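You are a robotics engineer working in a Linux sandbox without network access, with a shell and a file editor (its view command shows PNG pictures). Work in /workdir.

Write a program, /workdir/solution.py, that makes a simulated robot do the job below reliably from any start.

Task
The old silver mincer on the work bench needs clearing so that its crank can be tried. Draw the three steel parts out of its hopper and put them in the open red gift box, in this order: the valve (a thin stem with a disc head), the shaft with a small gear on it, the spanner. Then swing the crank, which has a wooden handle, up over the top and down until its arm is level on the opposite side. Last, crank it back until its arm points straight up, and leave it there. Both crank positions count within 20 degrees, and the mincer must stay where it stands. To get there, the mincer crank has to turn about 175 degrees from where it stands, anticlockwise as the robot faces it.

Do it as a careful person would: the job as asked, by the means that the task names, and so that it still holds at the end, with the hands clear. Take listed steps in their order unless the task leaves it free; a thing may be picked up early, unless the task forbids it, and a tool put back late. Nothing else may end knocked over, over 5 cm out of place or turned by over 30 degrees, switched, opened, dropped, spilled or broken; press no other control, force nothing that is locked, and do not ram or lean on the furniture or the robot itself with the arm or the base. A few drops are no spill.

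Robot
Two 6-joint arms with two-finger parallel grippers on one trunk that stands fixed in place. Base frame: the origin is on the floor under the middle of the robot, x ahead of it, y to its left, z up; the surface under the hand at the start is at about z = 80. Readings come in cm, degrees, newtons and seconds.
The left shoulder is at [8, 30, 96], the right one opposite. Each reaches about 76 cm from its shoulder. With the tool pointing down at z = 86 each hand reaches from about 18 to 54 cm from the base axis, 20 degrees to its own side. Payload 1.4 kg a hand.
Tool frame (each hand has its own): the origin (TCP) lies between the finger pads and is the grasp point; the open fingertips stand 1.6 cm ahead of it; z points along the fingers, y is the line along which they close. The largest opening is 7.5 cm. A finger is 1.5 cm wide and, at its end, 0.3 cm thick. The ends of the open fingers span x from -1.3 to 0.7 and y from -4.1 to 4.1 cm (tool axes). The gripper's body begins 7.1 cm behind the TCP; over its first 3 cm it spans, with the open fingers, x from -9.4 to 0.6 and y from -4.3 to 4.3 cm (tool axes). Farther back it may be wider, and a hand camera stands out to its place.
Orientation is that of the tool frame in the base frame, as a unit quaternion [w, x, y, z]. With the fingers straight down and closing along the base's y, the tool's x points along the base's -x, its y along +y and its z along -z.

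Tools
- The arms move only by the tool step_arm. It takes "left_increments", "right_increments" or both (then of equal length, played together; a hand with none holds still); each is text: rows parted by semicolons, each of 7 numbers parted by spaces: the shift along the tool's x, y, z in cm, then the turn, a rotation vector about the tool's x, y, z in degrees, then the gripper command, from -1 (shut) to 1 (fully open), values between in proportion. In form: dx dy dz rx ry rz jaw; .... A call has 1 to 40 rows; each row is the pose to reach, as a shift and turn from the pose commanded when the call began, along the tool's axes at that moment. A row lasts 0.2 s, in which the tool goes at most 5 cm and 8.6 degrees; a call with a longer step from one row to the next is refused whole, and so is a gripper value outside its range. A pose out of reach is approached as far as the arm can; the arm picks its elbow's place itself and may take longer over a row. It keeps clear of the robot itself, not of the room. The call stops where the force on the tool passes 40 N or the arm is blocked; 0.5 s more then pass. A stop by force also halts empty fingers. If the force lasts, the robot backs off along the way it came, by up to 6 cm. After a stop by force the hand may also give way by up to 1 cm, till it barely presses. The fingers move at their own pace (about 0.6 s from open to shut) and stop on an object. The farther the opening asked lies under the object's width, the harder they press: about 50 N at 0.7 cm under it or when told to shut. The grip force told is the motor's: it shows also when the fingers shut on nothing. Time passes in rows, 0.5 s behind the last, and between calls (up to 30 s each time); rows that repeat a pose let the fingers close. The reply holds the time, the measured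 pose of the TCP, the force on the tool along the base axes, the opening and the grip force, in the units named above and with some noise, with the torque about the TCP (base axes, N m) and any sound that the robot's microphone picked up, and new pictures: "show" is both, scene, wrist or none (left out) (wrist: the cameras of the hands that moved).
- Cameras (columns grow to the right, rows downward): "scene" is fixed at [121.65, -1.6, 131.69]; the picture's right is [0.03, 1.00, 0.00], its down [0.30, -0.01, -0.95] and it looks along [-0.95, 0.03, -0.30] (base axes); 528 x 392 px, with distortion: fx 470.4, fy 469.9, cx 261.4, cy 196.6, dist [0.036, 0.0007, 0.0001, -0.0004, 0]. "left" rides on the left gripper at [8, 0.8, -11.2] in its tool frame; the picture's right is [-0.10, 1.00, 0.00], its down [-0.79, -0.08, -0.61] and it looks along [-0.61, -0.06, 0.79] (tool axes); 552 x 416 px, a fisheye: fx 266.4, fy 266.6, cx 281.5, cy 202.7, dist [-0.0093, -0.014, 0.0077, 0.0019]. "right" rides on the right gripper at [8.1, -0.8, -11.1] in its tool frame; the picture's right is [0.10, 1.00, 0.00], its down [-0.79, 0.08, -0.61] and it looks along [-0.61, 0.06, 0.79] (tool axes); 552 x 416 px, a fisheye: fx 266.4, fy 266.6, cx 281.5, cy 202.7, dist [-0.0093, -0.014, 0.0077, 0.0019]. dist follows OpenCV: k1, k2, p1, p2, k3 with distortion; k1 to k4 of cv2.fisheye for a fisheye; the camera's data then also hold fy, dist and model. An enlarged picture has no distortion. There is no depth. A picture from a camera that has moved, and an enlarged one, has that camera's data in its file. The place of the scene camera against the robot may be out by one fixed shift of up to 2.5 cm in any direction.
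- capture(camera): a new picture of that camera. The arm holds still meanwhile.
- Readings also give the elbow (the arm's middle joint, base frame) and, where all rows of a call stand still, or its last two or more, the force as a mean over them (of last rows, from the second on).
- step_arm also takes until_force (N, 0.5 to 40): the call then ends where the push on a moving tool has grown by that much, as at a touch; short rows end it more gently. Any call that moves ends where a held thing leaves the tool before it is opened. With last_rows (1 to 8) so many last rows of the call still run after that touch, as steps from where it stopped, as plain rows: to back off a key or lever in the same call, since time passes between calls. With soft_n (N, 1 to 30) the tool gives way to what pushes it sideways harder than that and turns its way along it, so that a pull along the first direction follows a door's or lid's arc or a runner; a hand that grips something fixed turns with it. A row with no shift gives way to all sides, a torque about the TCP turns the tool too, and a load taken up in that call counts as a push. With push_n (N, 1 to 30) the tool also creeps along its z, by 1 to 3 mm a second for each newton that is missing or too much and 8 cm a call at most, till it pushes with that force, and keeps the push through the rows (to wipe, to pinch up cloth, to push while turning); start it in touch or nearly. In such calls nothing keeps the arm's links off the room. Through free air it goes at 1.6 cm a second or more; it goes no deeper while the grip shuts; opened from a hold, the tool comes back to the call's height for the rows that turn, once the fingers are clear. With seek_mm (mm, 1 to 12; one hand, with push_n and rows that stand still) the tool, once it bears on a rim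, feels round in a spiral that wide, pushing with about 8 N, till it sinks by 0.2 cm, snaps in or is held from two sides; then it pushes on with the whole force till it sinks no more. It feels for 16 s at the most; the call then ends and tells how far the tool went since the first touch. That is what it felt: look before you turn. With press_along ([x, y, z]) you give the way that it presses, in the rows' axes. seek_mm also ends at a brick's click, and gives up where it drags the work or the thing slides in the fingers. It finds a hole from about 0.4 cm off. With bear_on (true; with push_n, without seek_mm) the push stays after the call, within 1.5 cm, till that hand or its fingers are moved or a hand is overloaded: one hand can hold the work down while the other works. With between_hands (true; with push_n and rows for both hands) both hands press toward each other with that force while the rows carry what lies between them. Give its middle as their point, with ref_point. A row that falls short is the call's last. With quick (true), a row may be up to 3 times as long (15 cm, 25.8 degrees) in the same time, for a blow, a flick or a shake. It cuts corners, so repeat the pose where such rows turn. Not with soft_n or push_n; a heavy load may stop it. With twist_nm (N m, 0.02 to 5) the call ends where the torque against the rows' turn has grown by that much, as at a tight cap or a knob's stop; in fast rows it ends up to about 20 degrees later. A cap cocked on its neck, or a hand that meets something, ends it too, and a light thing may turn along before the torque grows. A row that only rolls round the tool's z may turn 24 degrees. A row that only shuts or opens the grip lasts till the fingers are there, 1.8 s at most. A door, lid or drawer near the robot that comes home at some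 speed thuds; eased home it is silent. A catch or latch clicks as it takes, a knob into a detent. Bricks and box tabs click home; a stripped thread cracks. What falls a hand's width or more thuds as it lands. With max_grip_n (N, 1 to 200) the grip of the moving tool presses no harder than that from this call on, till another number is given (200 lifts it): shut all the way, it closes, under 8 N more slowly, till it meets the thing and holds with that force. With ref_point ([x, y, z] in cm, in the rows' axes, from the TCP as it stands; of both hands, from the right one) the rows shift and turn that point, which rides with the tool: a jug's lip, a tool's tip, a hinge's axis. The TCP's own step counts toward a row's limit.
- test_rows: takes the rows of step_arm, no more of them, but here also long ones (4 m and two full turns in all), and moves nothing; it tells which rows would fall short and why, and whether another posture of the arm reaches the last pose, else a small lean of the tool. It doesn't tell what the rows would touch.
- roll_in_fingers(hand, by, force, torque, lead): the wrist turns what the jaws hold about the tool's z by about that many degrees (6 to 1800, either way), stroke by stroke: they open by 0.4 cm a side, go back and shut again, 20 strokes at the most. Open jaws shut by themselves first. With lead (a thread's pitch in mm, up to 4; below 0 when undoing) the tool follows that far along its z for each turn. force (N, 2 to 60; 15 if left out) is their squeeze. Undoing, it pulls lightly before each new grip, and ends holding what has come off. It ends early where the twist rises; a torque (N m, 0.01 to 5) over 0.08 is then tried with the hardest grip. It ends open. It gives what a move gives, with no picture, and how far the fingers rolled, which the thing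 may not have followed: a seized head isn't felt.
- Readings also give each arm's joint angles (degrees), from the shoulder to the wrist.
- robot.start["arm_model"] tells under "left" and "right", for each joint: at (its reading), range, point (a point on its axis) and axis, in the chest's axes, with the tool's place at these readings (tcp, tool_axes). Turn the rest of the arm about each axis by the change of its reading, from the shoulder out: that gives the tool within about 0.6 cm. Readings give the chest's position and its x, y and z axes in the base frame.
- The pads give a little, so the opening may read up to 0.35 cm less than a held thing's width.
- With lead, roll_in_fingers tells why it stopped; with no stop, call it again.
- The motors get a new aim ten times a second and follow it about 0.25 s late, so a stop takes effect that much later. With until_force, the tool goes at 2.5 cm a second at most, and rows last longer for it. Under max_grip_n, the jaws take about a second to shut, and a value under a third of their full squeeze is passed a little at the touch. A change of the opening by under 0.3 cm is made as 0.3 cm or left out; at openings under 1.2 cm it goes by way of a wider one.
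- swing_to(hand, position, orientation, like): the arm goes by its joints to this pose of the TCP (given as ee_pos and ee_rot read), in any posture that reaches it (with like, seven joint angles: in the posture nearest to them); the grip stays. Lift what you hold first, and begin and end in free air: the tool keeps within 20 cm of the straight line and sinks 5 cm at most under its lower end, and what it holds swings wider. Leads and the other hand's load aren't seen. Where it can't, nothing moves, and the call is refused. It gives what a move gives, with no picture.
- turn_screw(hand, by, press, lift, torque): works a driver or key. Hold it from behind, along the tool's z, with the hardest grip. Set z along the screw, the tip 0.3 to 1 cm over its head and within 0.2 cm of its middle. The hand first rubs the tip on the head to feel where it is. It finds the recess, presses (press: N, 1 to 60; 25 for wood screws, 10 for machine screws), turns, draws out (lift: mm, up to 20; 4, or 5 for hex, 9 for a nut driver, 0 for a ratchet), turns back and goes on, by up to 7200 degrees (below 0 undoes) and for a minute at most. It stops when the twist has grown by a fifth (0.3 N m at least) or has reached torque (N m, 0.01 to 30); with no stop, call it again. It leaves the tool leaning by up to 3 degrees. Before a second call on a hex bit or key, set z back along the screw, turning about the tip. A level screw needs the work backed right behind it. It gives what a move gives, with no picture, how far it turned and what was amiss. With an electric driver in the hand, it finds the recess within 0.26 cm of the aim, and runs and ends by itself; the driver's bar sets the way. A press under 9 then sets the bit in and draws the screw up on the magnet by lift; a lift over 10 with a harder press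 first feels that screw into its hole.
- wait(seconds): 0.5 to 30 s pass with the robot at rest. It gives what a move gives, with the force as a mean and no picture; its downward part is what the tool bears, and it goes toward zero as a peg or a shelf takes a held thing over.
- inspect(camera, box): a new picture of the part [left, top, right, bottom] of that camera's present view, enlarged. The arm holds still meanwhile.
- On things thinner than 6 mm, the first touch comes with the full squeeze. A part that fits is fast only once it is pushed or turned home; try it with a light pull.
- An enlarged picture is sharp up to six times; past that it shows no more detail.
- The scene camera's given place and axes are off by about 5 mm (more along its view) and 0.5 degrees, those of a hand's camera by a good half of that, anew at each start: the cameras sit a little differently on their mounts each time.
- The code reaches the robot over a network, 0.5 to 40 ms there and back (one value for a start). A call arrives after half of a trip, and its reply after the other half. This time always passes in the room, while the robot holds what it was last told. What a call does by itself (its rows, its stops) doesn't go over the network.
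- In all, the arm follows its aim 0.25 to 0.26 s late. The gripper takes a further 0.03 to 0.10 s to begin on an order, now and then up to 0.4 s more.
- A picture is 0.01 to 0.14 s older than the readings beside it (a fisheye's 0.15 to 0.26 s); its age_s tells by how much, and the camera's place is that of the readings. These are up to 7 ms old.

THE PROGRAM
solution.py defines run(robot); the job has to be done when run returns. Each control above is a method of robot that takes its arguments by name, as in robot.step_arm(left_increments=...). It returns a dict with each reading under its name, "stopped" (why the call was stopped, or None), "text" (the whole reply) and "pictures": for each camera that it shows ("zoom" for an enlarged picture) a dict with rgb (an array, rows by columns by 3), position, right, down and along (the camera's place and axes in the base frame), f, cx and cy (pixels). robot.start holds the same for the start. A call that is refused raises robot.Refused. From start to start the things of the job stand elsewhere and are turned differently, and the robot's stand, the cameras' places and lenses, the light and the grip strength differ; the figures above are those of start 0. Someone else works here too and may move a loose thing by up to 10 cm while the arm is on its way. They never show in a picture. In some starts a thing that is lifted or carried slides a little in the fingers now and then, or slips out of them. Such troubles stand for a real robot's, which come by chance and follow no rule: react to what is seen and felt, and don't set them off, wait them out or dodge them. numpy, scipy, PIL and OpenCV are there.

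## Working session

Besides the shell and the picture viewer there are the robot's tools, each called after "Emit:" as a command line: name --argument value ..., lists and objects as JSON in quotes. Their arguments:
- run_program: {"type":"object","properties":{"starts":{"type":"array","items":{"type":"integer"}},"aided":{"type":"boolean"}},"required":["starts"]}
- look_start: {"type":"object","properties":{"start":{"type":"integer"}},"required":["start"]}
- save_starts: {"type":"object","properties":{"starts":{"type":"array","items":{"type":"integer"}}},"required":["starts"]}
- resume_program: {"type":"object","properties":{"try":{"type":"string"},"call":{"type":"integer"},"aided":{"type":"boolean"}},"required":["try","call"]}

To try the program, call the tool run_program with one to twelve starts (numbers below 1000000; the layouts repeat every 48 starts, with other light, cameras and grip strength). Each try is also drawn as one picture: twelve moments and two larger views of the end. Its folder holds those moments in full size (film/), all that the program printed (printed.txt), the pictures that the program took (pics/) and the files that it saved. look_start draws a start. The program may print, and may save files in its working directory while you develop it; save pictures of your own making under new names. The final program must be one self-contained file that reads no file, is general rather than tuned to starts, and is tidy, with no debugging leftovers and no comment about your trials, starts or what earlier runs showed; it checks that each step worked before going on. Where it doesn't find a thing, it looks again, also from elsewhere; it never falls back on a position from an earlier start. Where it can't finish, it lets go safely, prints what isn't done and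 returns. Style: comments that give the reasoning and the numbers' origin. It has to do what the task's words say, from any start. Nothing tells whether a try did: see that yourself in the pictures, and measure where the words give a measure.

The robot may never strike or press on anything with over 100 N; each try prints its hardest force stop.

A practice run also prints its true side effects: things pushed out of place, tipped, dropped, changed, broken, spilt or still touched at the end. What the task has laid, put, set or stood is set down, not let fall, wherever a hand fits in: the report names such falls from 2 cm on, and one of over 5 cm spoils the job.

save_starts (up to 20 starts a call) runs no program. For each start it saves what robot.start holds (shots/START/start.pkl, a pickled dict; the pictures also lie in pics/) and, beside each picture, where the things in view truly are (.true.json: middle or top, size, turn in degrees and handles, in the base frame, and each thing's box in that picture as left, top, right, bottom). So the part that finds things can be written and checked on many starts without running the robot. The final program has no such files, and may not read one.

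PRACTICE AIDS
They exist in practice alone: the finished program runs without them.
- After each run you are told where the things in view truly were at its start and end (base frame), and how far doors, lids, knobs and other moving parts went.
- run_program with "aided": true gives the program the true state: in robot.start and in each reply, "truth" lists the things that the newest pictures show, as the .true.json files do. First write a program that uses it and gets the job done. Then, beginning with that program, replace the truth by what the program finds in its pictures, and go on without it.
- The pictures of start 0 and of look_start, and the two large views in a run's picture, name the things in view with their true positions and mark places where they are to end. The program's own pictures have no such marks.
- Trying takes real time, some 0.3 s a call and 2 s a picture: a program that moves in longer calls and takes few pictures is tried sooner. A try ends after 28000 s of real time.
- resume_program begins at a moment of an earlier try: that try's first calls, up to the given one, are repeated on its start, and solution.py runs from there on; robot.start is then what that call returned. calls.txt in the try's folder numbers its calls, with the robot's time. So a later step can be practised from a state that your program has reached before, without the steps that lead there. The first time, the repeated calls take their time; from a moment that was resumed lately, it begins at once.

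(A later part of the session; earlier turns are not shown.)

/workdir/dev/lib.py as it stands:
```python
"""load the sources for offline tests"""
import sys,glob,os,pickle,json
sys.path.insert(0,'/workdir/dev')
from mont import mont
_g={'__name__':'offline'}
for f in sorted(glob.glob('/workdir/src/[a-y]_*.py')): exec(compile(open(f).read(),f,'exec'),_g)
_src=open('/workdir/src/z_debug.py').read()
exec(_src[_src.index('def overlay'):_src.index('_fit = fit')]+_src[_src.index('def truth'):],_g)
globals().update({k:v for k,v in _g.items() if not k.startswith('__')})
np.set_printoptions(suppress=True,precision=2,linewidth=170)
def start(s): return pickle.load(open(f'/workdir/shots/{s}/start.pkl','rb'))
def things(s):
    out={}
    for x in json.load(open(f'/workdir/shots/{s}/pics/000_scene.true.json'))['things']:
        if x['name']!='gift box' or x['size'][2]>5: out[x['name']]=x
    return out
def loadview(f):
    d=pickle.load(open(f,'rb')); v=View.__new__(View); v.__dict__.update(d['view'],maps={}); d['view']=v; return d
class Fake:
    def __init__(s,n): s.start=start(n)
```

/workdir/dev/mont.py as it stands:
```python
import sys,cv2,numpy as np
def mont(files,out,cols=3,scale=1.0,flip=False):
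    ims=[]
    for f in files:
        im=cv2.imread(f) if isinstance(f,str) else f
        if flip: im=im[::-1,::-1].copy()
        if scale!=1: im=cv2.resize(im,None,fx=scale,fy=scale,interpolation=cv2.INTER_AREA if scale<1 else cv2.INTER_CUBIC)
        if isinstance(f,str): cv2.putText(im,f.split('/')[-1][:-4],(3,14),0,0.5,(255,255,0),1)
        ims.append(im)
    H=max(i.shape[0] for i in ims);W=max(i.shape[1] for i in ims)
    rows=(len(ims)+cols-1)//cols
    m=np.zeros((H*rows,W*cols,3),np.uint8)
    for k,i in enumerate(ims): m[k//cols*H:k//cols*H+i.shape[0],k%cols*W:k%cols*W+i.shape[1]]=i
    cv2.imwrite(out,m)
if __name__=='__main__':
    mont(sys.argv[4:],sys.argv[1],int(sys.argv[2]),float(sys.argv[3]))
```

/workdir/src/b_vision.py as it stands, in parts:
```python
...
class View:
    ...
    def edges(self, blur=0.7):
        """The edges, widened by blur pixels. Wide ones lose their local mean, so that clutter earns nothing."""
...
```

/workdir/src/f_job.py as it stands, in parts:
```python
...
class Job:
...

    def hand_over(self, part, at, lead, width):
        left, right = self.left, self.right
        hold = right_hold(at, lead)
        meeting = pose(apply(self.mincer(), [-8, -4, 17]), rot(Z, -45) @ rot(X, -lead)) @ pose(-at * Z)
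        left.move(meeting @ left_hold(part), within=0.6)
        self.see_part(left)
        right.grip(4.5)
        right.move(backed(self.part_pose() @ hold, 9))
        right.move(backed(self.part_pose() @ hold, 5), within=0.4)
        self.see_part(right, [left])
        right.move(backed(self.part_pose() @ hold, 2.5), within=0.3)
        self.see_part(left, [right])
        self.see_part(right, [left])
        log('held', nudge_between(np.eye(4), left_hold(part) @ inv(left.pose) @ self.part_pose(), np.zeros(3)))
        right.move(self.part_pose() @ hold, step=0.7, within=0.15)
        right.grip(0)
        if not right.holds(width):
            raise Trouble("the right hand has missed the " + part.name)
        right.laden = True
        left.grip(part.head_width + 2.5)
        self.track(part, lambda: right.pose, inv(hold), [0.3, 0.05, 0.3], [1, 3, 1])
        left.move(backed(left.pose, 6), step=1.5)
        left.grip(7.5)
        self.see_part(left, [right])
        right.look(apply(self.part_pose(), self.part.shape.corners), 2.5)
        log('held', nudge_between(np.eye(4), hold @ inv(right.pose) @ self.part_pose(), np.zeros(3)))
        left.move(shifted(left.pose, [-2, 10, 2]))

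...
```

View /workdir/runs/015_start7/film.png

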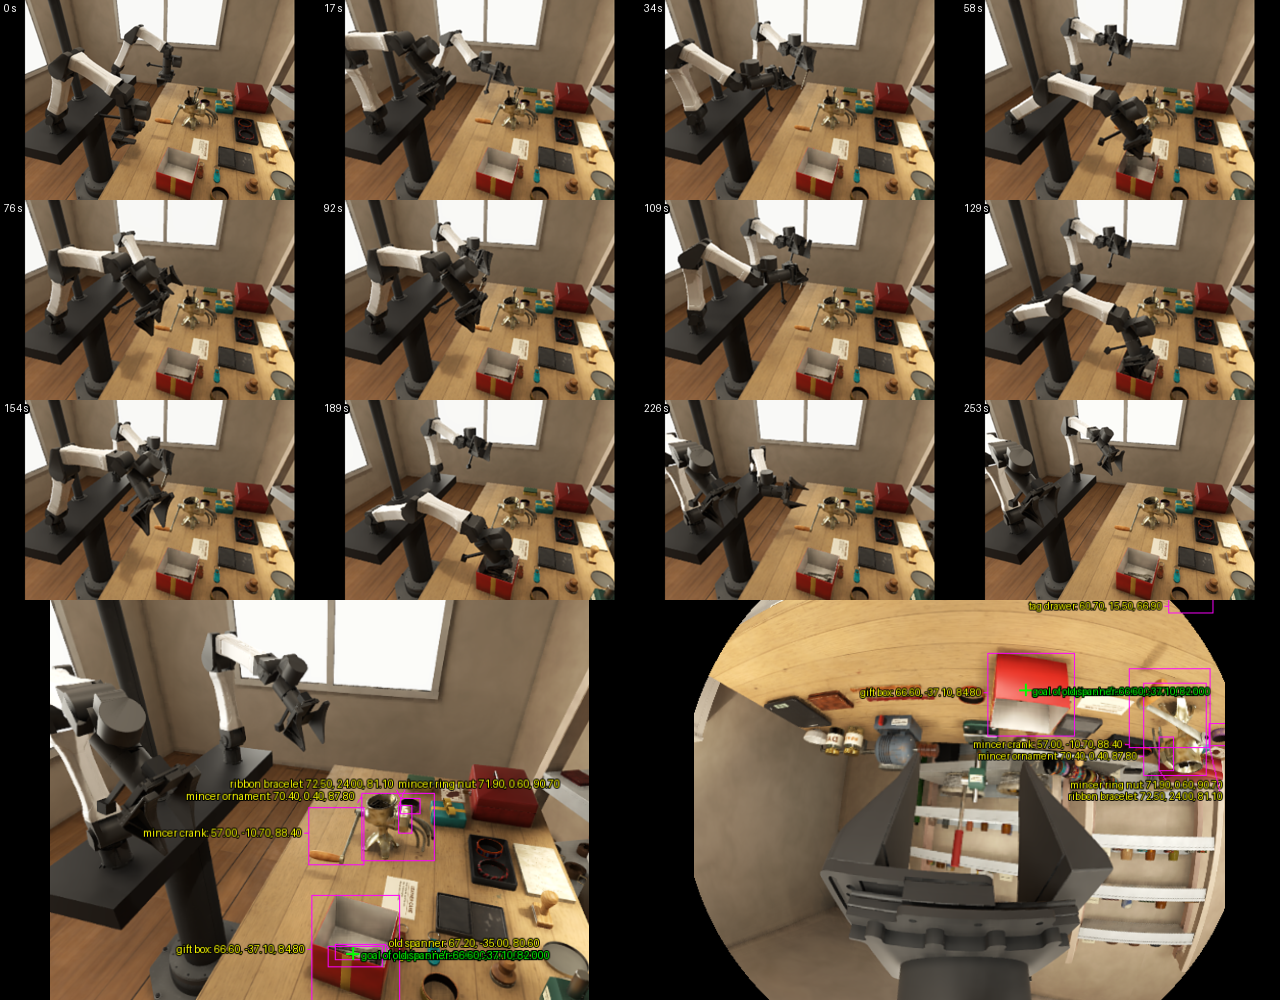

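```bash
cd /workdir && grep -n -A16 "^hold" runs/015_start7/log.txt | head -34 | cut -c1-165; for r in runs/015*; do echo $r; awk '/ l n1 .*w 3\.[0-9]*\/0.0/ && !d {d=1; n=5} n>0 && / l n/ {print substr($0,1,150); n--}' $r/log.txt | cut -c5-110; done 2>/dev/null | head -62 | awk '/runs/{print;next}{printf "%s %s | ", $5$6$7$8,""; match($0,/F \[[^]]*\]/); printf "%s\n", substr($0,RSTART,RLENGTH)}' | paste - - - - - - | cut -c1-260
```

```text
20:hold 0.0 0.7613696978427362
21-      15.8 l n8 p [ 61.94   6.17 102.16] w 7.51/7.5 g 0 F [-2.8  1.2  1. ] lead [-0.17  0.6  -0.81 -0.51  0.19 -0.24]  
22-      16.5 l n1 p [ 61.97   5.81 102.6 ] w 7.51/7.5 g 0 F [-4.2  2.4 -0.2] lead [-0.13  0.79 -0.62 -0.51 -0.03 -0.2 ]  
23-      17.2 l n1 p [ 61.89   5.65 102.24] w 7.51/7.5 g 0 F [0.8 0.3 2.1] lead [-0.01  0.68  0.44 -0.32 -0.37 -0.25]  
24-  move left draw [ 61.93   5.81 102.27] err [-0.04 -0.16 -0.03] 0.2 slack 5.1
25-  fit 13 see_mincer q 0.46 n 643 score 199 d [-0.64  0.52 -0.31] [-0.48 -1.02  0.2 ] chi 5.8 (0.9s)
26-  fit 14 see_seated q 0.54 n 104 score 41 d [-0.07  0.01  0.04] [ 0.47 -0.39  0.09] chi 0.3 (0.0s)
27-      19.1 l n2 p [ 66.19   4.14 102.5 ] w 7.51/7.5 g 0 F [-8.5  3.3 -0.2] lead [-0.21  0.95 -0.69  0.46  0.25  0.41]  
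28-  move left draw [ 66.21   3.9  102.34] err [-0.02  0.23  0.16] 0.2 slack 5.6
29-  fit 16 see_mincer q 0.44 n 578 score 166 d [ 0.26 -0.03  0.28] [-0.32 -0.44  1.23] chi 3.8 (0.8s)
30-  fit 17 see_seated q 0.60 n 85 score 38 d [ 0.03 -0.03 -0.03] [ 0.28  0.08 -0.09] chi 0.2 (0.0s)
31-      21.4 l n4 p [ 68.64   2.73 102.27] w 7.51/7.5 g 0 F [-6.4  3.6  0. ] lead [-0.22  0.62 -0.37  0.41  0.42  0.46]  
32-  move left draw [ 68.56   2.74 102.33] err [ 0.08 -0.01 -0.06] 0.1 slack 6.1
33-      22.5 l n1 p [ 68.67   2.71 102.25] w 3.22/0.0 g 55 F [-4.   2.3  0.6] lead [-0.08  0.58 -0.29  0.34 -0.05  0.26]  
34-      25.6 l n13 p [ 69.59   4.76 105.9 ] w 3.22/0.0 g 56 F [-0.9 -0.5 -2.8] lead [ 0.22 -1.22 -0.99  0.41 -0.54  0.2 ]  
35-      26.4 l n1 p [ 69.62   4.68 106.74] w 3.22/0.0 g 56 F [ 1.9 -0.8 -0.8] lead [ 0.2  -1.35 -0.13 -0.94 -0.39  0.11]  
36-  move left draw [ 69.58   4.72 106.73] err [ 0.04 -0.04  0.01] 0.6 slack 6.6
--
113:hold -0.3 0.6713258155856762
114-      76.3 l n8 p [ 56.99   0.04 101.5 ] w 7.51/7.5 g 0 F [-7.   6.3  1.1] lead [-0.1   0.56 -0.47 -0.47  0.13  0.21]  
115-  move left draw [ 56.88  -0.04 101.3 ] err [0.1  0.08 0.19] 0.4 slack 4.4
116-  fit 43 see_mincer q 0.44 n 591 score 168 d [-0.62  0.33 -0.24] [ 0.68 -0.29  1.37] chi 6.5 (1.5s)
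117-  fit 44 see_seated q 0.40 n 152 score 37 d [-0.06 -0.08 -0.03] [ 0.38 -0.9  -0.21] chi 0.6 (0.1s)
118-      78.5 l n2 p [ 61.5   -2.4  101.31] w 7.51/7.5 g 0 F [-8.2  4.8  0.4] lead [ 0.12  0.78 -0.39  0.12  0.52  0.53]  
119-  move left draw [ 61.6   -2.29 101.27] err [-0.09 -0.1   0.05] 0.4 slack 5.1
120-  fit 46 see_mincer q 0.44 n 504 score 146 d [0.02 0.51 0.12] [-0.28 -0.07 -0.21] chi 3.8 (0.9s)
121-  fit 47 see_seated q 0.43 n 132 score 36 d [0.11 0.02 0.11] [-0.61  0.36 -0.02] chi 1.8 (0.1s)
122-      80.9 l n4 p [ 63.79  -3.22 101.16] w 7.51/7.5 g 0 F [-8.6  5.2  1.1] lead [ 0.17  0.63 -0.65  0.6   0.04 -0.3 ]  
123-      81.6 l n1 p [ 63.88  -3.15 101.12] w 7.51/7.5 g 0 F [-8.1  5.1 -0.4] lead [ 0.21  0.46 -0.58  0.54  0.15 -0.38]  
124-      82.3 l n1 p [ 63.93  -3.2  101.28] w 7.51/7.5 g 0 F [ 1.  -0.8 -3.1] lead [ 0.08 -0.78 -0.39  0.46  0.06 -0.16]  
125-  move left draw [ 63.86  -3.17 101.32] err [ 0.08 -0.03 -0.04] 0.3 slack 5.6
126-      83.6 l n1 p [ 63.95  -3.11 101.34] w 0.74/0.0 g 56 F [ 1.  -0.7  1.1] lead [ 0.04 -0.67 -0.4   0.29 -0.08 -0.13]  
127-      86.8 l n13 p [ 63.44  -4.18 104.68] w 0.74/0.0 g 56 F [-1.3  1.5 -3.9] lead [-0.1  -1.6  -0.56 -1.13  0.16  0.06]  
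128-      87.5 l n1 p [ 63.36  -4.22 106.19] w 0.74/0.0 g 56 F [ 3.2 -2.  -2. ] lead [-0.09 -1.35 -0.54 -1.72 -0.19  0.31]  
runs/015_start1	[74.1412.56102.34]  | F [-7.1  1.7 -0.2]	[75.0814.64106.76]  | F [-1.3 -0.1  0.7]	[68.0318.31106.93]  | F [ 9.4 -0.9 -0.1]	[58.497.84111.72]  | F [ 0.2  0.1 -0.8]	[58.087.65111.61]  | F [-0.1  0.7 -1.8]
runs/015_start10	[68.917.32102.17]  | F [-0.6  0.4  0.2]	[69.99.34105.92]  | F [ 2.6 -2.5 -0.6]	[69.959.5106.38]  | F [ 2.7 -0.5 -1.3]	[62.7512.86106.79]  | F [ 7.5 -2.1 -0.6]	[53.462.76112.13]  | F [-1.6  0.7 -4.3]
runs/015_start11	[68.1412.82102.29]  | F [ 1.2 -0.1 -0.4]	[69.1414.84106.  | F [ 5.2 -1.5 -1.6]	[69.0114.79106.67]  | F [-2.   0.  -2.8]	[61.7918.18106.88]  | F [ 6.8 -1.   0.5]	[52.747.66112.11]  | F [-0.4  0.2 -5.8]
runs/015_start3	[63.537.77102.09]  | F [-4.9  0.9 -0.1]	[63.48.31102.54]  | F [-0.4 -3.5 -6.2]	[64.8711.5110.15]  | F [ 0.4  0.1 -1.1]	[64.7710.29107.42]  | F [-2.6  0.1  1.4]	[64.49.65106.42]  | F [-1.8  1.4  1.7]
runs/015_start4	[69.7912.24102.3  | F [-5.4  1.4  1.1]	[70.8214.15105.68]  | F [ 1.3 -0.9 -3.2]	[70.6614.27106.87]  | F [-0.9 -0.6 -1.9]	[63.617.79107.17]  | F [ 6.6 -1.1  0.3]	[54.297.75112.  | F [ 6.2 -0.5 -0.3]
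runs/015_start40	[64.137.65102.45]  | F [-2.6  0.3  1.6]	[64.358.21102.81]  | F [-0.7 -3.  -5.6]	[65.3711.02107.86]  | F [ 0.1  1.2 -2.8]	[65.4710.4109.04]  | F [-3.   1.  -2.4]	[65.119.41107.04]  | F [ 0.3  0.5 -1.8]
runs/015_start5	[69.346.62102.43]  | F [ 0.  -1.4  0.5]	[70.388.38106.09]  | F [-0.4 -0.7 -2.9]	[70.288.59107.12]  | F [ 4.7 -2.1 -0.5]	[63.1612.27107.42]  | F [ 4.8 -2.4 -1.4]	[53.882.44111.83]  | F [ 2.5 -0.7 -2.3]
runs/015_start6	[70.716.33102.31]  | F [-3.1  1.9  0.5]	[71.728.3105.7  | F [-3.8  0.7 -3.8]	[71.698.32106.87]  | F [ 2.1 -1.3 -1.8]	[64.5812.07107.54]  | F [ 9.  -2.8  0.2]	[54.962.28111.89]  | F [ 5.3 -1.4  0.8]
runs/015_start7	[68.672.71102.25]  | F [-4.   2.3  0.6]	[69.594.76105.9  | F [-0.9 -0.5 -2.8]	[69.624.68106.74]  | F [ 1.9 -0.8 -0.8]	[62.738.5108.21]  | F [ 4.1 -2.3  0.2]	[52.93-1.91110.97]  | F [-3.2  1.5 -4.6]
runs/015_start8	[71.245.63102.67]  | F [-7.   1.9 -0.3]	[71.315.92102.75]  | F [-10.8   0.9  -5.3]	[72.689.55111.04]  | F [-3.4  0.  -1. ]	[72.527.88107.66]  | F [0.7 0.1 1.8]	[72.267.81106.51]  | F [ 9.1 -1.6 -1.5]
```

```bash
cd /workdir/dev && cat > u5.py <<'E'
from lib import *
# does the held part's picture change between the own-camera looks of one carry?
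for run in sorted(glob.glob('../runs/%s*'%sys.argv[1])):
    out=[]; ref=None
    for f in sorted(glob.glob(run+'/v*.pkl')):
        d=loadview(f); v=d['view']
        if d['side']!='right' or v.fisheye or d['who'] not in('hand_over','lay'): continue
        E=v.edges(0.7).max(0)
        if d['who']=='hand_over': ref=(v,E); out.append('|'); continue
        if ref[0].rgb.shape!=v.rgb.shape: out.append('?'); continue
        A,B=ref[1],E; h,w=A.shape; sl=np.s_[h//5:h-h//12,w//3:w-w//3]
        c=cv2.matchTemplate(np.pad(B,40)[h//5:h-h//12+80,w//3:w-w//3+80],A[sl],cv2.TM_CCOEFF_NORMED)
        out.append('%.2f%s'%(c.max(),'' if np.abs(np.array(np.unravel_index(c.argmax(),c.shape))-40).max()<3 else str(np.array(np.unravel_index(c.argmax(),c.shape))-40)))
    print(run[8:],' '.join(out))
E
python u5.py 015; cd ..; grep -h "^held" runs/015*/log.txt | awk 'NR%2==0' | tr -d '[]' | awk '{printf "%s,%s,%s ", $3,$4,$5; if(NR%3==0) print ""}'; grep -h "^held" runs/015*/log.txt | awk 'NR%2==1' | tr -d '[]' | awk '{printf "%s,%s,%s   ", $2,$4,$6; if(NR%3==0) print ""}'
```

```text
015_start1 | 0.24 0.23 | 0.34 0.37 | 0.34 0.33
015_start10 | 0.44 0.41 0.38 | 0.47 0.47 | 0.41 0.46
015_start11 | 0.34 0.29 0.33 | 0.36 0.36 | 0.37 0.46
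015_start3 | 0.29 0.34 | 0.38 0.45 | 0.32 0.38
015_start4 | 0.22 0.22 | 0.42 0.42 | 0.34 0.34
015_start40 | 0.39[-3 -1] 0.40[-3 -1] 0.43[-3 -1] | 0.52 0.54 | 0.51 0.52
015_start5 | 0.33 0.36 | 0.44 0.47 | 0.43 0.47
015_start6 | 0.18 0.25 | 0.42 0.42 | 0.23 0.32
015_start7 | 0.25 0.32 | 0.33 0.40 | 0.24 0.35
015_start8 | 0.25 0.31 0.33 | 0.40 0.41 | 0.40 0.44
-0.06,-0.24,-0.01 -0.25,-0.18,-0.01 -0.26,0.15,-0. 
-0.17,-0.16,-0.01 -0.28,-0.31,0.01 -0.18,0.22,0. 
-0.1,0.08,0.04 -0.11,-0.16,-0. -0.19,0.11,-0. 
-0.02,-0.15,-0.01 -0.32,-0.43,-0.02 -0.07,0.07,0. 
-0.2,-0.17,0. -0.31,-0.22,-0.01 -0.21,-0.06,0.02 
0.04,0.35,0.01 0.26,0.36,-0.01 0.35,0.28,-0. 
0.03,0.27,0.03 -0.15,-0.12,0. -0.22,0.05,0.01 
-0.01,-0.06,0.01 -0.08,-0.23,0.01 -0.04,-0.19,0.01 
-0.13,0.25,-0.02 -0.31,-0.01,-0.01 -0.25,-0.04,-0. 
-0.07,-0.14,-0.02 -0.39,-0.13,-0. -0.3,-0.06,0. 
1.15,0.39,-0.24   0.11,0.24,-0.05   -0.17,0.32,-0.02   
0.76,0.36,-0.2   -0.27,0.22,-0.06   0.1,0.27,-0.06   
0.48,0.2,-0.2   0.05,-0.01,-0.05   -0.09,0.16,-0.03   
1.32,0.51,-0.27   -0.17,0.28,-0.1   -0.12,0.22,-0.02   
1.11,0.45,-0.34   -0.03,0.14,-0.04   -0.53,0.05,-0.01   
0.67,-0.08,-0.2   0.29,0.37,-0.07   -0.02,0.15,-0.05   
0.11,0.5,-0.02   0.36,0.49,-0.1   -0.11,0.2,-0.02   
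0.97,0.44,-0.25   -0.01,0.41,-0.03   -0.15,0.31,-0.02   
0.45,0.21,-0.15   -0.33,0.16,-0.06   -0.19,0.32,-0.02   
-0.13,0.57,-0.03   0.07,0.38,-0.09   -0.26,0.71,-0.05   
```

```bash
cd /workdir && wc -l src/* && cat src/a_geometry.py src/b_vision.py
```

```text
  151 src/a_geometry.py
  170 src/b_vision.py
  107 src/c_things.py
  261 src/d_arms.py
  132 src/e_plan.py
  325 src/f_job.py
   53 src/z_debug.py
 1199 total
import cv2
import numpy as np
from numpy.linalg import inv, norm
from scipy.spatial import ConvexHull
from scipy.spatial.transform import Rotation

# ------------------------------------------------------------------ geometry
# Lengths are in cm and angles in degrees; a pose is a 4 x 4 matrix.

X, Y, Z = np.eye(3)


def unit(v):
    return v / (norm(v, axis=-1, keepdims=True) + 1e-12)


def rot(axis, degrees):
    return Rotation.from_rotvec(unit(axis) * np.radians(degrees)).as_matrix()


def turn_of(R):
    """The rotation vector of R, in degrees."""
    return np.degrees(Rotation.from_matrix(R).as_rotvec())


def pose(position=(0, 0, 0), R=np.eye(3)):
    T = np.eye(4)
    T[:3, :3], T[:3, 3] = R, position
    return T


def apply(T, points):
    return np.asarray(points, float) @ T[:3, :3].T + T[:3, 3]


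def shifted(T, by):
    return pose(by) @ T


def backed(T, distance):
    """The tool pose T, drawn back along its fingers."""
    return T @ pose([0, 0, -distance])


def nudged(T, d, centre):
    """T turned by the rotation vector d[3:] (radians) about centre and shifted by d[:3]."""
    R = Rotation.from_rotvec(d[3:]).as_matrix()
    return pose(centre + d[:3] - R @ centre, R) @ T


def nudge_between(A, B, centre):
    """The nudge about centre that takes A to B."""
    E = B @ inv(A)
    return np.r_[apply(E, centre) - centre, np.radians(turn_of(E[:3, :3]))]


def spread(shift, turn, centre, pivot=None, axes=np.eye(3)):
    """Covariance of a nudge about centre, from standard deviations along and about axes through pivot."""
    lever = np.zeros(3) if pivot is None else centre - pivot
    A = np.block([[axes, np.cross(axes.T, lever).T], [np.zeros((3, 3)), axes]])
    return A @ np.diag(np.r_[shift * np.ones(3), np.radians(turn) * np.ones(3)] ** 2) @ A.T


def line(A, B, step, turn=6.0):
    """Poses on the straight way from A to B, without A."""
    by = turn_of(A[:3, :3].T @ B[:3, :3])
    shift = B[:3, 3] - A[:3, 3]
    n = int(max(1, np.ceil(norm(shift) / step), np.ceil(norm(by) / turn)))
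    return [pose(A[:3, 3] + shift * k / n, A[:3, :3] @ rot(by, norm(by) * k / n)) for k in range(1, n + 1)]


def pointing(heading, tilt, roll=0):
    """Tool axes with the fingers tilted up from straight down (90 is level) toward a heading."""
    return rot(Z, heading) @ rot(Y, -tilt) @ np.diag([-1.0, 1.0, -1.0]) @ rot(Z, roll)


def lathe(profile, sides=12):
    """Corners of a body of revolution about z, from (z, radius) pairs."""
    angles = np.arange(sides) * 2 * np.pi / sides
    grow = 2 / (1 + np.cos(np.pi / sides))  # so that the polygon is as wide as the circle on average
    return np.array([[grow * r * np.cos(a), grow * r * np.sin(a), z] for z, r in profile for a in angles])


def plate(outline, thickness):
    """Corners of a plate in the yz plane, from (z, y) pairs."""
    return np.array([[x, y, z] for z, y in outline for x in (-thickness / 2, thickness / 2)])


def block(low, high):
    return np.array([[x, y, z] for x in (low[0], high[0]) for y in (low[1], high[1]) for z in (low[2], high[2])])


def placed(T, pieces):
    return [apply(T, piece) for piece in pieces]


class Shape:
    """A union of convex pieces, each given by its corners."""

    def __init__(self, pieces):
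        self.pieces = pieces
        self.corners = np.vstack(pieces)
        self.faces, edges = [], []
        for corners in pieces:
            hull = ConvexHull(corners)
            planes = hull.equations
            self.faces.append(planes[np.unique(planes.round(4), axis=0, return_index=True)[1]])
            for i, (triangle, neighbours) in enumerate(zip(hull.simplices, hull.neighbors)):
                for k, j in enumerate(neighbours):
                    if j > i and planes[i, :3] @ planes[j, :3] < 0.99999:
                        a, b = np.delete(triangle, k)
                        edges.append([corners[a], corners[b], planes[i, :3], planes[j, :3]])
        self.edges = np.array(edges)  # two ends and the normals of the two faces

    def first_hit(self, eye, rays):
        """How far each ray from eye goes until it meets the shape."""
        nearest = np.full(len(rays), np.inf)
        for planes in self.faces:
            slope = rays @ planes[:, :3].T
            t = -(planes[:, :3] @ eye + planes[:, 3]) / np.where(np.abs(slope) < 1e-9, 1e-9, slope)
            enter, leave = np.where(slope < 0, t, 0).max(1), np.where(slope >= 0, t, np.inf).min(1)
            nearest = np.where(enter < leave, np.minimum(nearest, enter), nearest)
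        return nearest

    def distance(self, points):
        """A lower bound of each point's distance from the shape, negative inside."""
        return np.min([(points @ planes[:, :3].T + planes[:, 3]).max(-1) for planes in self.faces], axis=0)

    def wire(self, step):
        """Points along all edges, about step apart."""
        points = np.vstack([np.linspace(a, b, 2 + int(norm(b - a) / step)) for a, b, _, _ in self.edges])
        return points[np.unique((2 * points / step).round(), axis=0, return_index=True)[1]]

    def outline(self, eye, step):
        """Points on the pieces' outlines as seen from eye, step radians apart, and their directions."""
        a, b, n1, n2 = self.edges.transpose(1, 0, 2)
        rim = ((eye - a) * n1).sum(1) * ((eye - a) * n2).sum(1) < 0
        a, b, outward = a[rim], b[rim], (n1 + n2)[rim]
        lengths = norm(unit(b - eye) - unit(a - eye), axis=1)
        ends = np.cumsum(lengths)
        at = np.arange(step / 2, ends[-1], step)
        i = np.searchsorted(ends, at)
        points = b[i] + (a - b)[i] * ((ends[i] - at) / lengths[i])[:, None]
        along = unit((b - a)[i])
        aside = unit(np.cross(along, points - eye))
        aside *= np.sign((aside * outward[i]).sum(1))[:, None]
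        # An outline shows only where the eye sees past it, which also drops the seams between pieces.
        free = self.first_hit(eye, unit(points + 0.05 * aside - eye)) > norm(points - eye, axis=1) + 0.4
        return points[free], along[free]


# -------------------------------------------------------------------- vision
# Bare steel takes the colour of whatever it mirrors, so things are found by their outlines: a shape's
# outline is laid over the picture's edges and moved until the two agree.

BINS = 12  # edge directions, 15 degrees apart


class View:
    """A picture with its camera; correction moves the camera from where it is read to where it is."""

    def __init__(self, picture, correction=np.eye(4)):
        axes = np.array([picture["right"], picture["down"], picture["along"]], float).T
        self.pose = correction @ pose(picture["position"], Rotation.from_matrix(axes).as_matrix())
        self.rgb = picture["rgb"]
        self.focal = np.array([picture["f"], picture.get("fy", picture["f"])])
        self.centre = np.array([picture["cx"], picture["cy"]])
        self.fisheye = picture.get("model") == "fisheye"
        terms = picture.get("dist", [0, 0])[:4 if self.fisheye else 2]
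        self.distortion = np.r_[terms[::-1], 1]  # a polynomial in the squared radius
        self.maps = {}

    @property
    def eye(self):
        return self.pose[:3, 3]

    def project(self, points):
        local = (points - self.eye) @ self.pose[:3, :3]
        off, depth = norm(local[..., :2], axis=-1, keepdims=True) + 1e-9, local[..., 2:]
        r = np.arctan2(off, depth) if self.fisheye else off / np.maximum(depth, 0.01)
        r = r * np.polyval(self.distortion, np.minimum(r * r, 2))
        return self.centre + self.focal * local[..., :2] / off * r

    def rays(self, pixels):
        flat = (np.asarray(pixels, float) - self.centre) / self.focal
        r = off = norm(flat, axis=-1, keepdims=True) + 1e-9
        for _ in range(6):
            r = off / np.polyval(self.distortion, r * r)
        angle = r if self.fisheye else np.arctan(r)
        return np.concatenate([flat / off * np.sin(angle), np.cos(angle)], -1) @ self.pose[:3, :3].T

    def on_level(self, pixels, height):
        """Where the pixels' rays meet a level plane; rays that don't go down end far away."""
        rays = self.rays(pixels)
        return self.eye + rays * (height - self.eye[2]) / np.minimum(rays[..., 2:], -1e-3)

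    def shows(self, pixels):
        return ((pixels > 2) & (pixels < np.array(self.rgb.shape[1::-1]) - 3)).all(-1)

    def read(self, image, pixels, *layer):
        """The image's values at the pixels, zero outside."""
        column, row = np.moveaxis(np.rint(pixels).astype(int), -1, 0)
        height, width = self.rgb.shape[:2]
        return image[(*layer, row.clip(0, height - 1), column.clip(0, width - 1))] * self.shows(pixels)

    def thin_edges(self):
        """Edge strength from 0 to 1 for each direction, whatever the light and the grain."""
        image = blurred(np.log(self.rgb.astype(np.float32) + 25), 0.9)
        grey = image.mean(2, keepdims=True)
        image = grey + 2 * (image - grey)  # colour steps count double, as shadows make none
        gx, gy = cv2.Sobel(image, -1, 1, 0) / 8, cv2.Sobel(image, -1, 0, 1) / 8
        xx, yy, xy = (blurred(product.mean(2), 0.6) for product in (gx * gx, gy * gy, gx * gy))
        slope, angle = np.sqrt(np.hypot(xx - yy, 2 * xy)), np.arctan2(2 * xy, xx - yy) / 2
        rows, columns = np.indices(slope.shape, dtype=np.float32)
        before, after = (cv2.remap(slope, columns + k * np.cos(angle), rows + k * np.sin(angle), cv2.INTER_LINEAR)
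                         for k in (-1, 1))
        grain = max(0.008, 2 * np.median(slope))
        strength = slope ** 2 / (slope ** 2 + grain ** 2 + 0.5 * blurred(slope ** 2, 4))
        strength *= (slope >= before) & (slope > after)
        return np.float32([strength * np.maximum(np.cos(2 * (angle - k * np.pi / BINS)), 0) ** 4
                           for k in range(BINS)])

    def edges(self, blur=0.7):
        """The edges, widened by blur pixels. Wide ones lose their local mean, so that clutter earns nothing."""
        if not self.maps:
            self.maps[0] = self.thin_edges()
        if blur not in self.maps:
            layers = [np.minimum(blurred(layer, blur) * blur * np.sqrt(2 * np.pi), 1) for layer in self.maps[0]]
            if blur > 1:
                layers = [layer - 0.7 * blurred(layer, 4 * blur) for layer in layers]
            self.maps[blur] = np.float32(layers)
        return self.maps[blur]

    def clear_of(self, points, screens):
        """Which points no screen, a (shape, pose) pair, hides."""
        clear = np.ones(len(points), bool)
        for shape, T in screens:
            eye, local = apply(inv(T), self.eye), apply(inv(T), points)
            clear &= shape.first_hit(eye, unit(local - eye)) > norm(local - eye, axis=1)
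        return clear


def blurred(image, sigma):
    return cv2.GaussianBlur(image, (0, 0), sigma)


class Match:
    """A shape's outline in a view, at the pose guess nudged by d about centre."""

    def __init__(self, view, shape, guess, centre, screens, d):
        self.view, self.shape, self.guess, self.centre, self.screens, self.d = view, shape, guess, centre, screens, d
        self.points = self.along = self.covariance = self.quality = self.score = self.count = None

    @property
    def pose(self):
        return nudged(self.guess, self.d, self.centre)

    def sample(self, spacing):
        T = self.pose
        points, along = self.shape.outline(apply(inv(T), self.view.eye), spacing / self.view.focal[0])
        clear = self.view.clear_of(apply(T, points), self.screens)
        self.points, self.along = points[clear], along[clear]

    def trace(self):
        """The outline's points in the room and in the picture, their normals and those normals' bins."""
        T = self.pose
        points = apply(T, self.points)
        pixels = self.view.project(points)
        normals = unit(self.view.project(apply(T, self.points + 0.01 * self.along)) - pixels)[:, ::-1] * [1, -1]
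        bins = np.rint(np.arctan2(normals[:, 1], normals[:, 0]) / np.pi * BINS).astype(int) % BINS
        return points, pixels, normals, bins

    def across(self, steps):
        """The edge strength on short lines across the outline."""
        _, pixels, normals, bins = self.trace()
        return self.view.read(self.view.edges(), pixels[:, None] + steps[:, None] * normals[:, None], bins[:, None])

    def refine(self, prior, reaches):
        """Gauss-Newton steps that draw each point to the edges within some pixels' reach of it."""
        self.sample(4)
        for reach in reaches:
            points, pixels, normals, _ = self.trace()
            slide = np.stack([((self.view.project(points + 0.01 * axis) - pixels) * normals).sum(1) / 0.01
                              for axis in np.eye(3)], 1)
            J = np.hstack([slide, np.cross(points - self.centre - self.d[:3], slide)])
            step = 0.5 if reach < 2 else 1
            steps = np.arange(-np.ceil(3 * reach), np.ceil(3 * reach) + 0.1, step)
            pull = self.across(steps) ** 2 * np.exp(-steps ** 2 / (2 * reach ** 2)) * step
            total = pull.sum(1)
            weighted = J.T * total / (total + 0.15) / (4 + reach ** 2)  # a clear edge is good to 2 px
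            self.covariance = inv(weighted @ J + prior)
            # The window shortens every offset by about a quarter, which the 1.3 makes up for.
            self.d = self.d + self.covariance @ (1.3 * weighted @ (pull @ steps / (total + 1e-9)) - prior @ self.d)
        found = self.across(np.array([-1.0, 0, 1])).max(1).sum()
        self.count = self.view.shows(self.trace()[1]).sum()
        self.quality = found / max(self.count, 1)
        self.score = found - 0.15 * self.count - self.d @ prior @ self.d / 2  # clutter alone gives 0.15 a point


def fit(view, shape, guess, centre, doubt, screens=(), draws=4000, finalists=8):
    """The best Match near guess; doubt is the covariance of the nudge about centre."""
    prior, blur = inv(doubt), 4 if view.focal[0] < 500 else 7
    rough = Match(view, shape, guess, centre, screens, np.zeros(6))
    rough.sample(7)
    points, _, _, bins = rough.trace()
    nudges = np.random.default_rng(0).multivariate_normal(np.zeros(6), 1.4 * doubt, draws)
    scores = np.concatenate([
        view.read(view.edges(blur), view.project(points + d[..., :3] + np.cross(d[..., 3:], points - centre)),
                  bins).sum(1) for d in np.array_split(nudges[:, None], 1 + draws // 500)])
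    scores -= ((nudges @ prior) * nudges).sum(1) / 2
    spots, chosen = view.project(centre + nudges[:, :3]), []
    for i in np.argsort(-scores)[:400]:  # no more than four finalists to a spot, so that rivals get their turn
        if len(chosen) < finalists and sum(norm(spots[i] - spots[j]) < 2 * blur for j in chosen) < 4:
            chosen.append(i)
    matches = [Match(view, shape, guess, centre, screens, nudges[i]) for i in chosen]
    for match in matches:
        match.refine(prior, [blur] * 3 + [0.7 * blur] * 3)
        match.refine(prior, [2.5, 2.5, 2, 2, 1.5, 1.5, 1.2, 1.2])
    return max(matches, key=lambda match: match.score)
```

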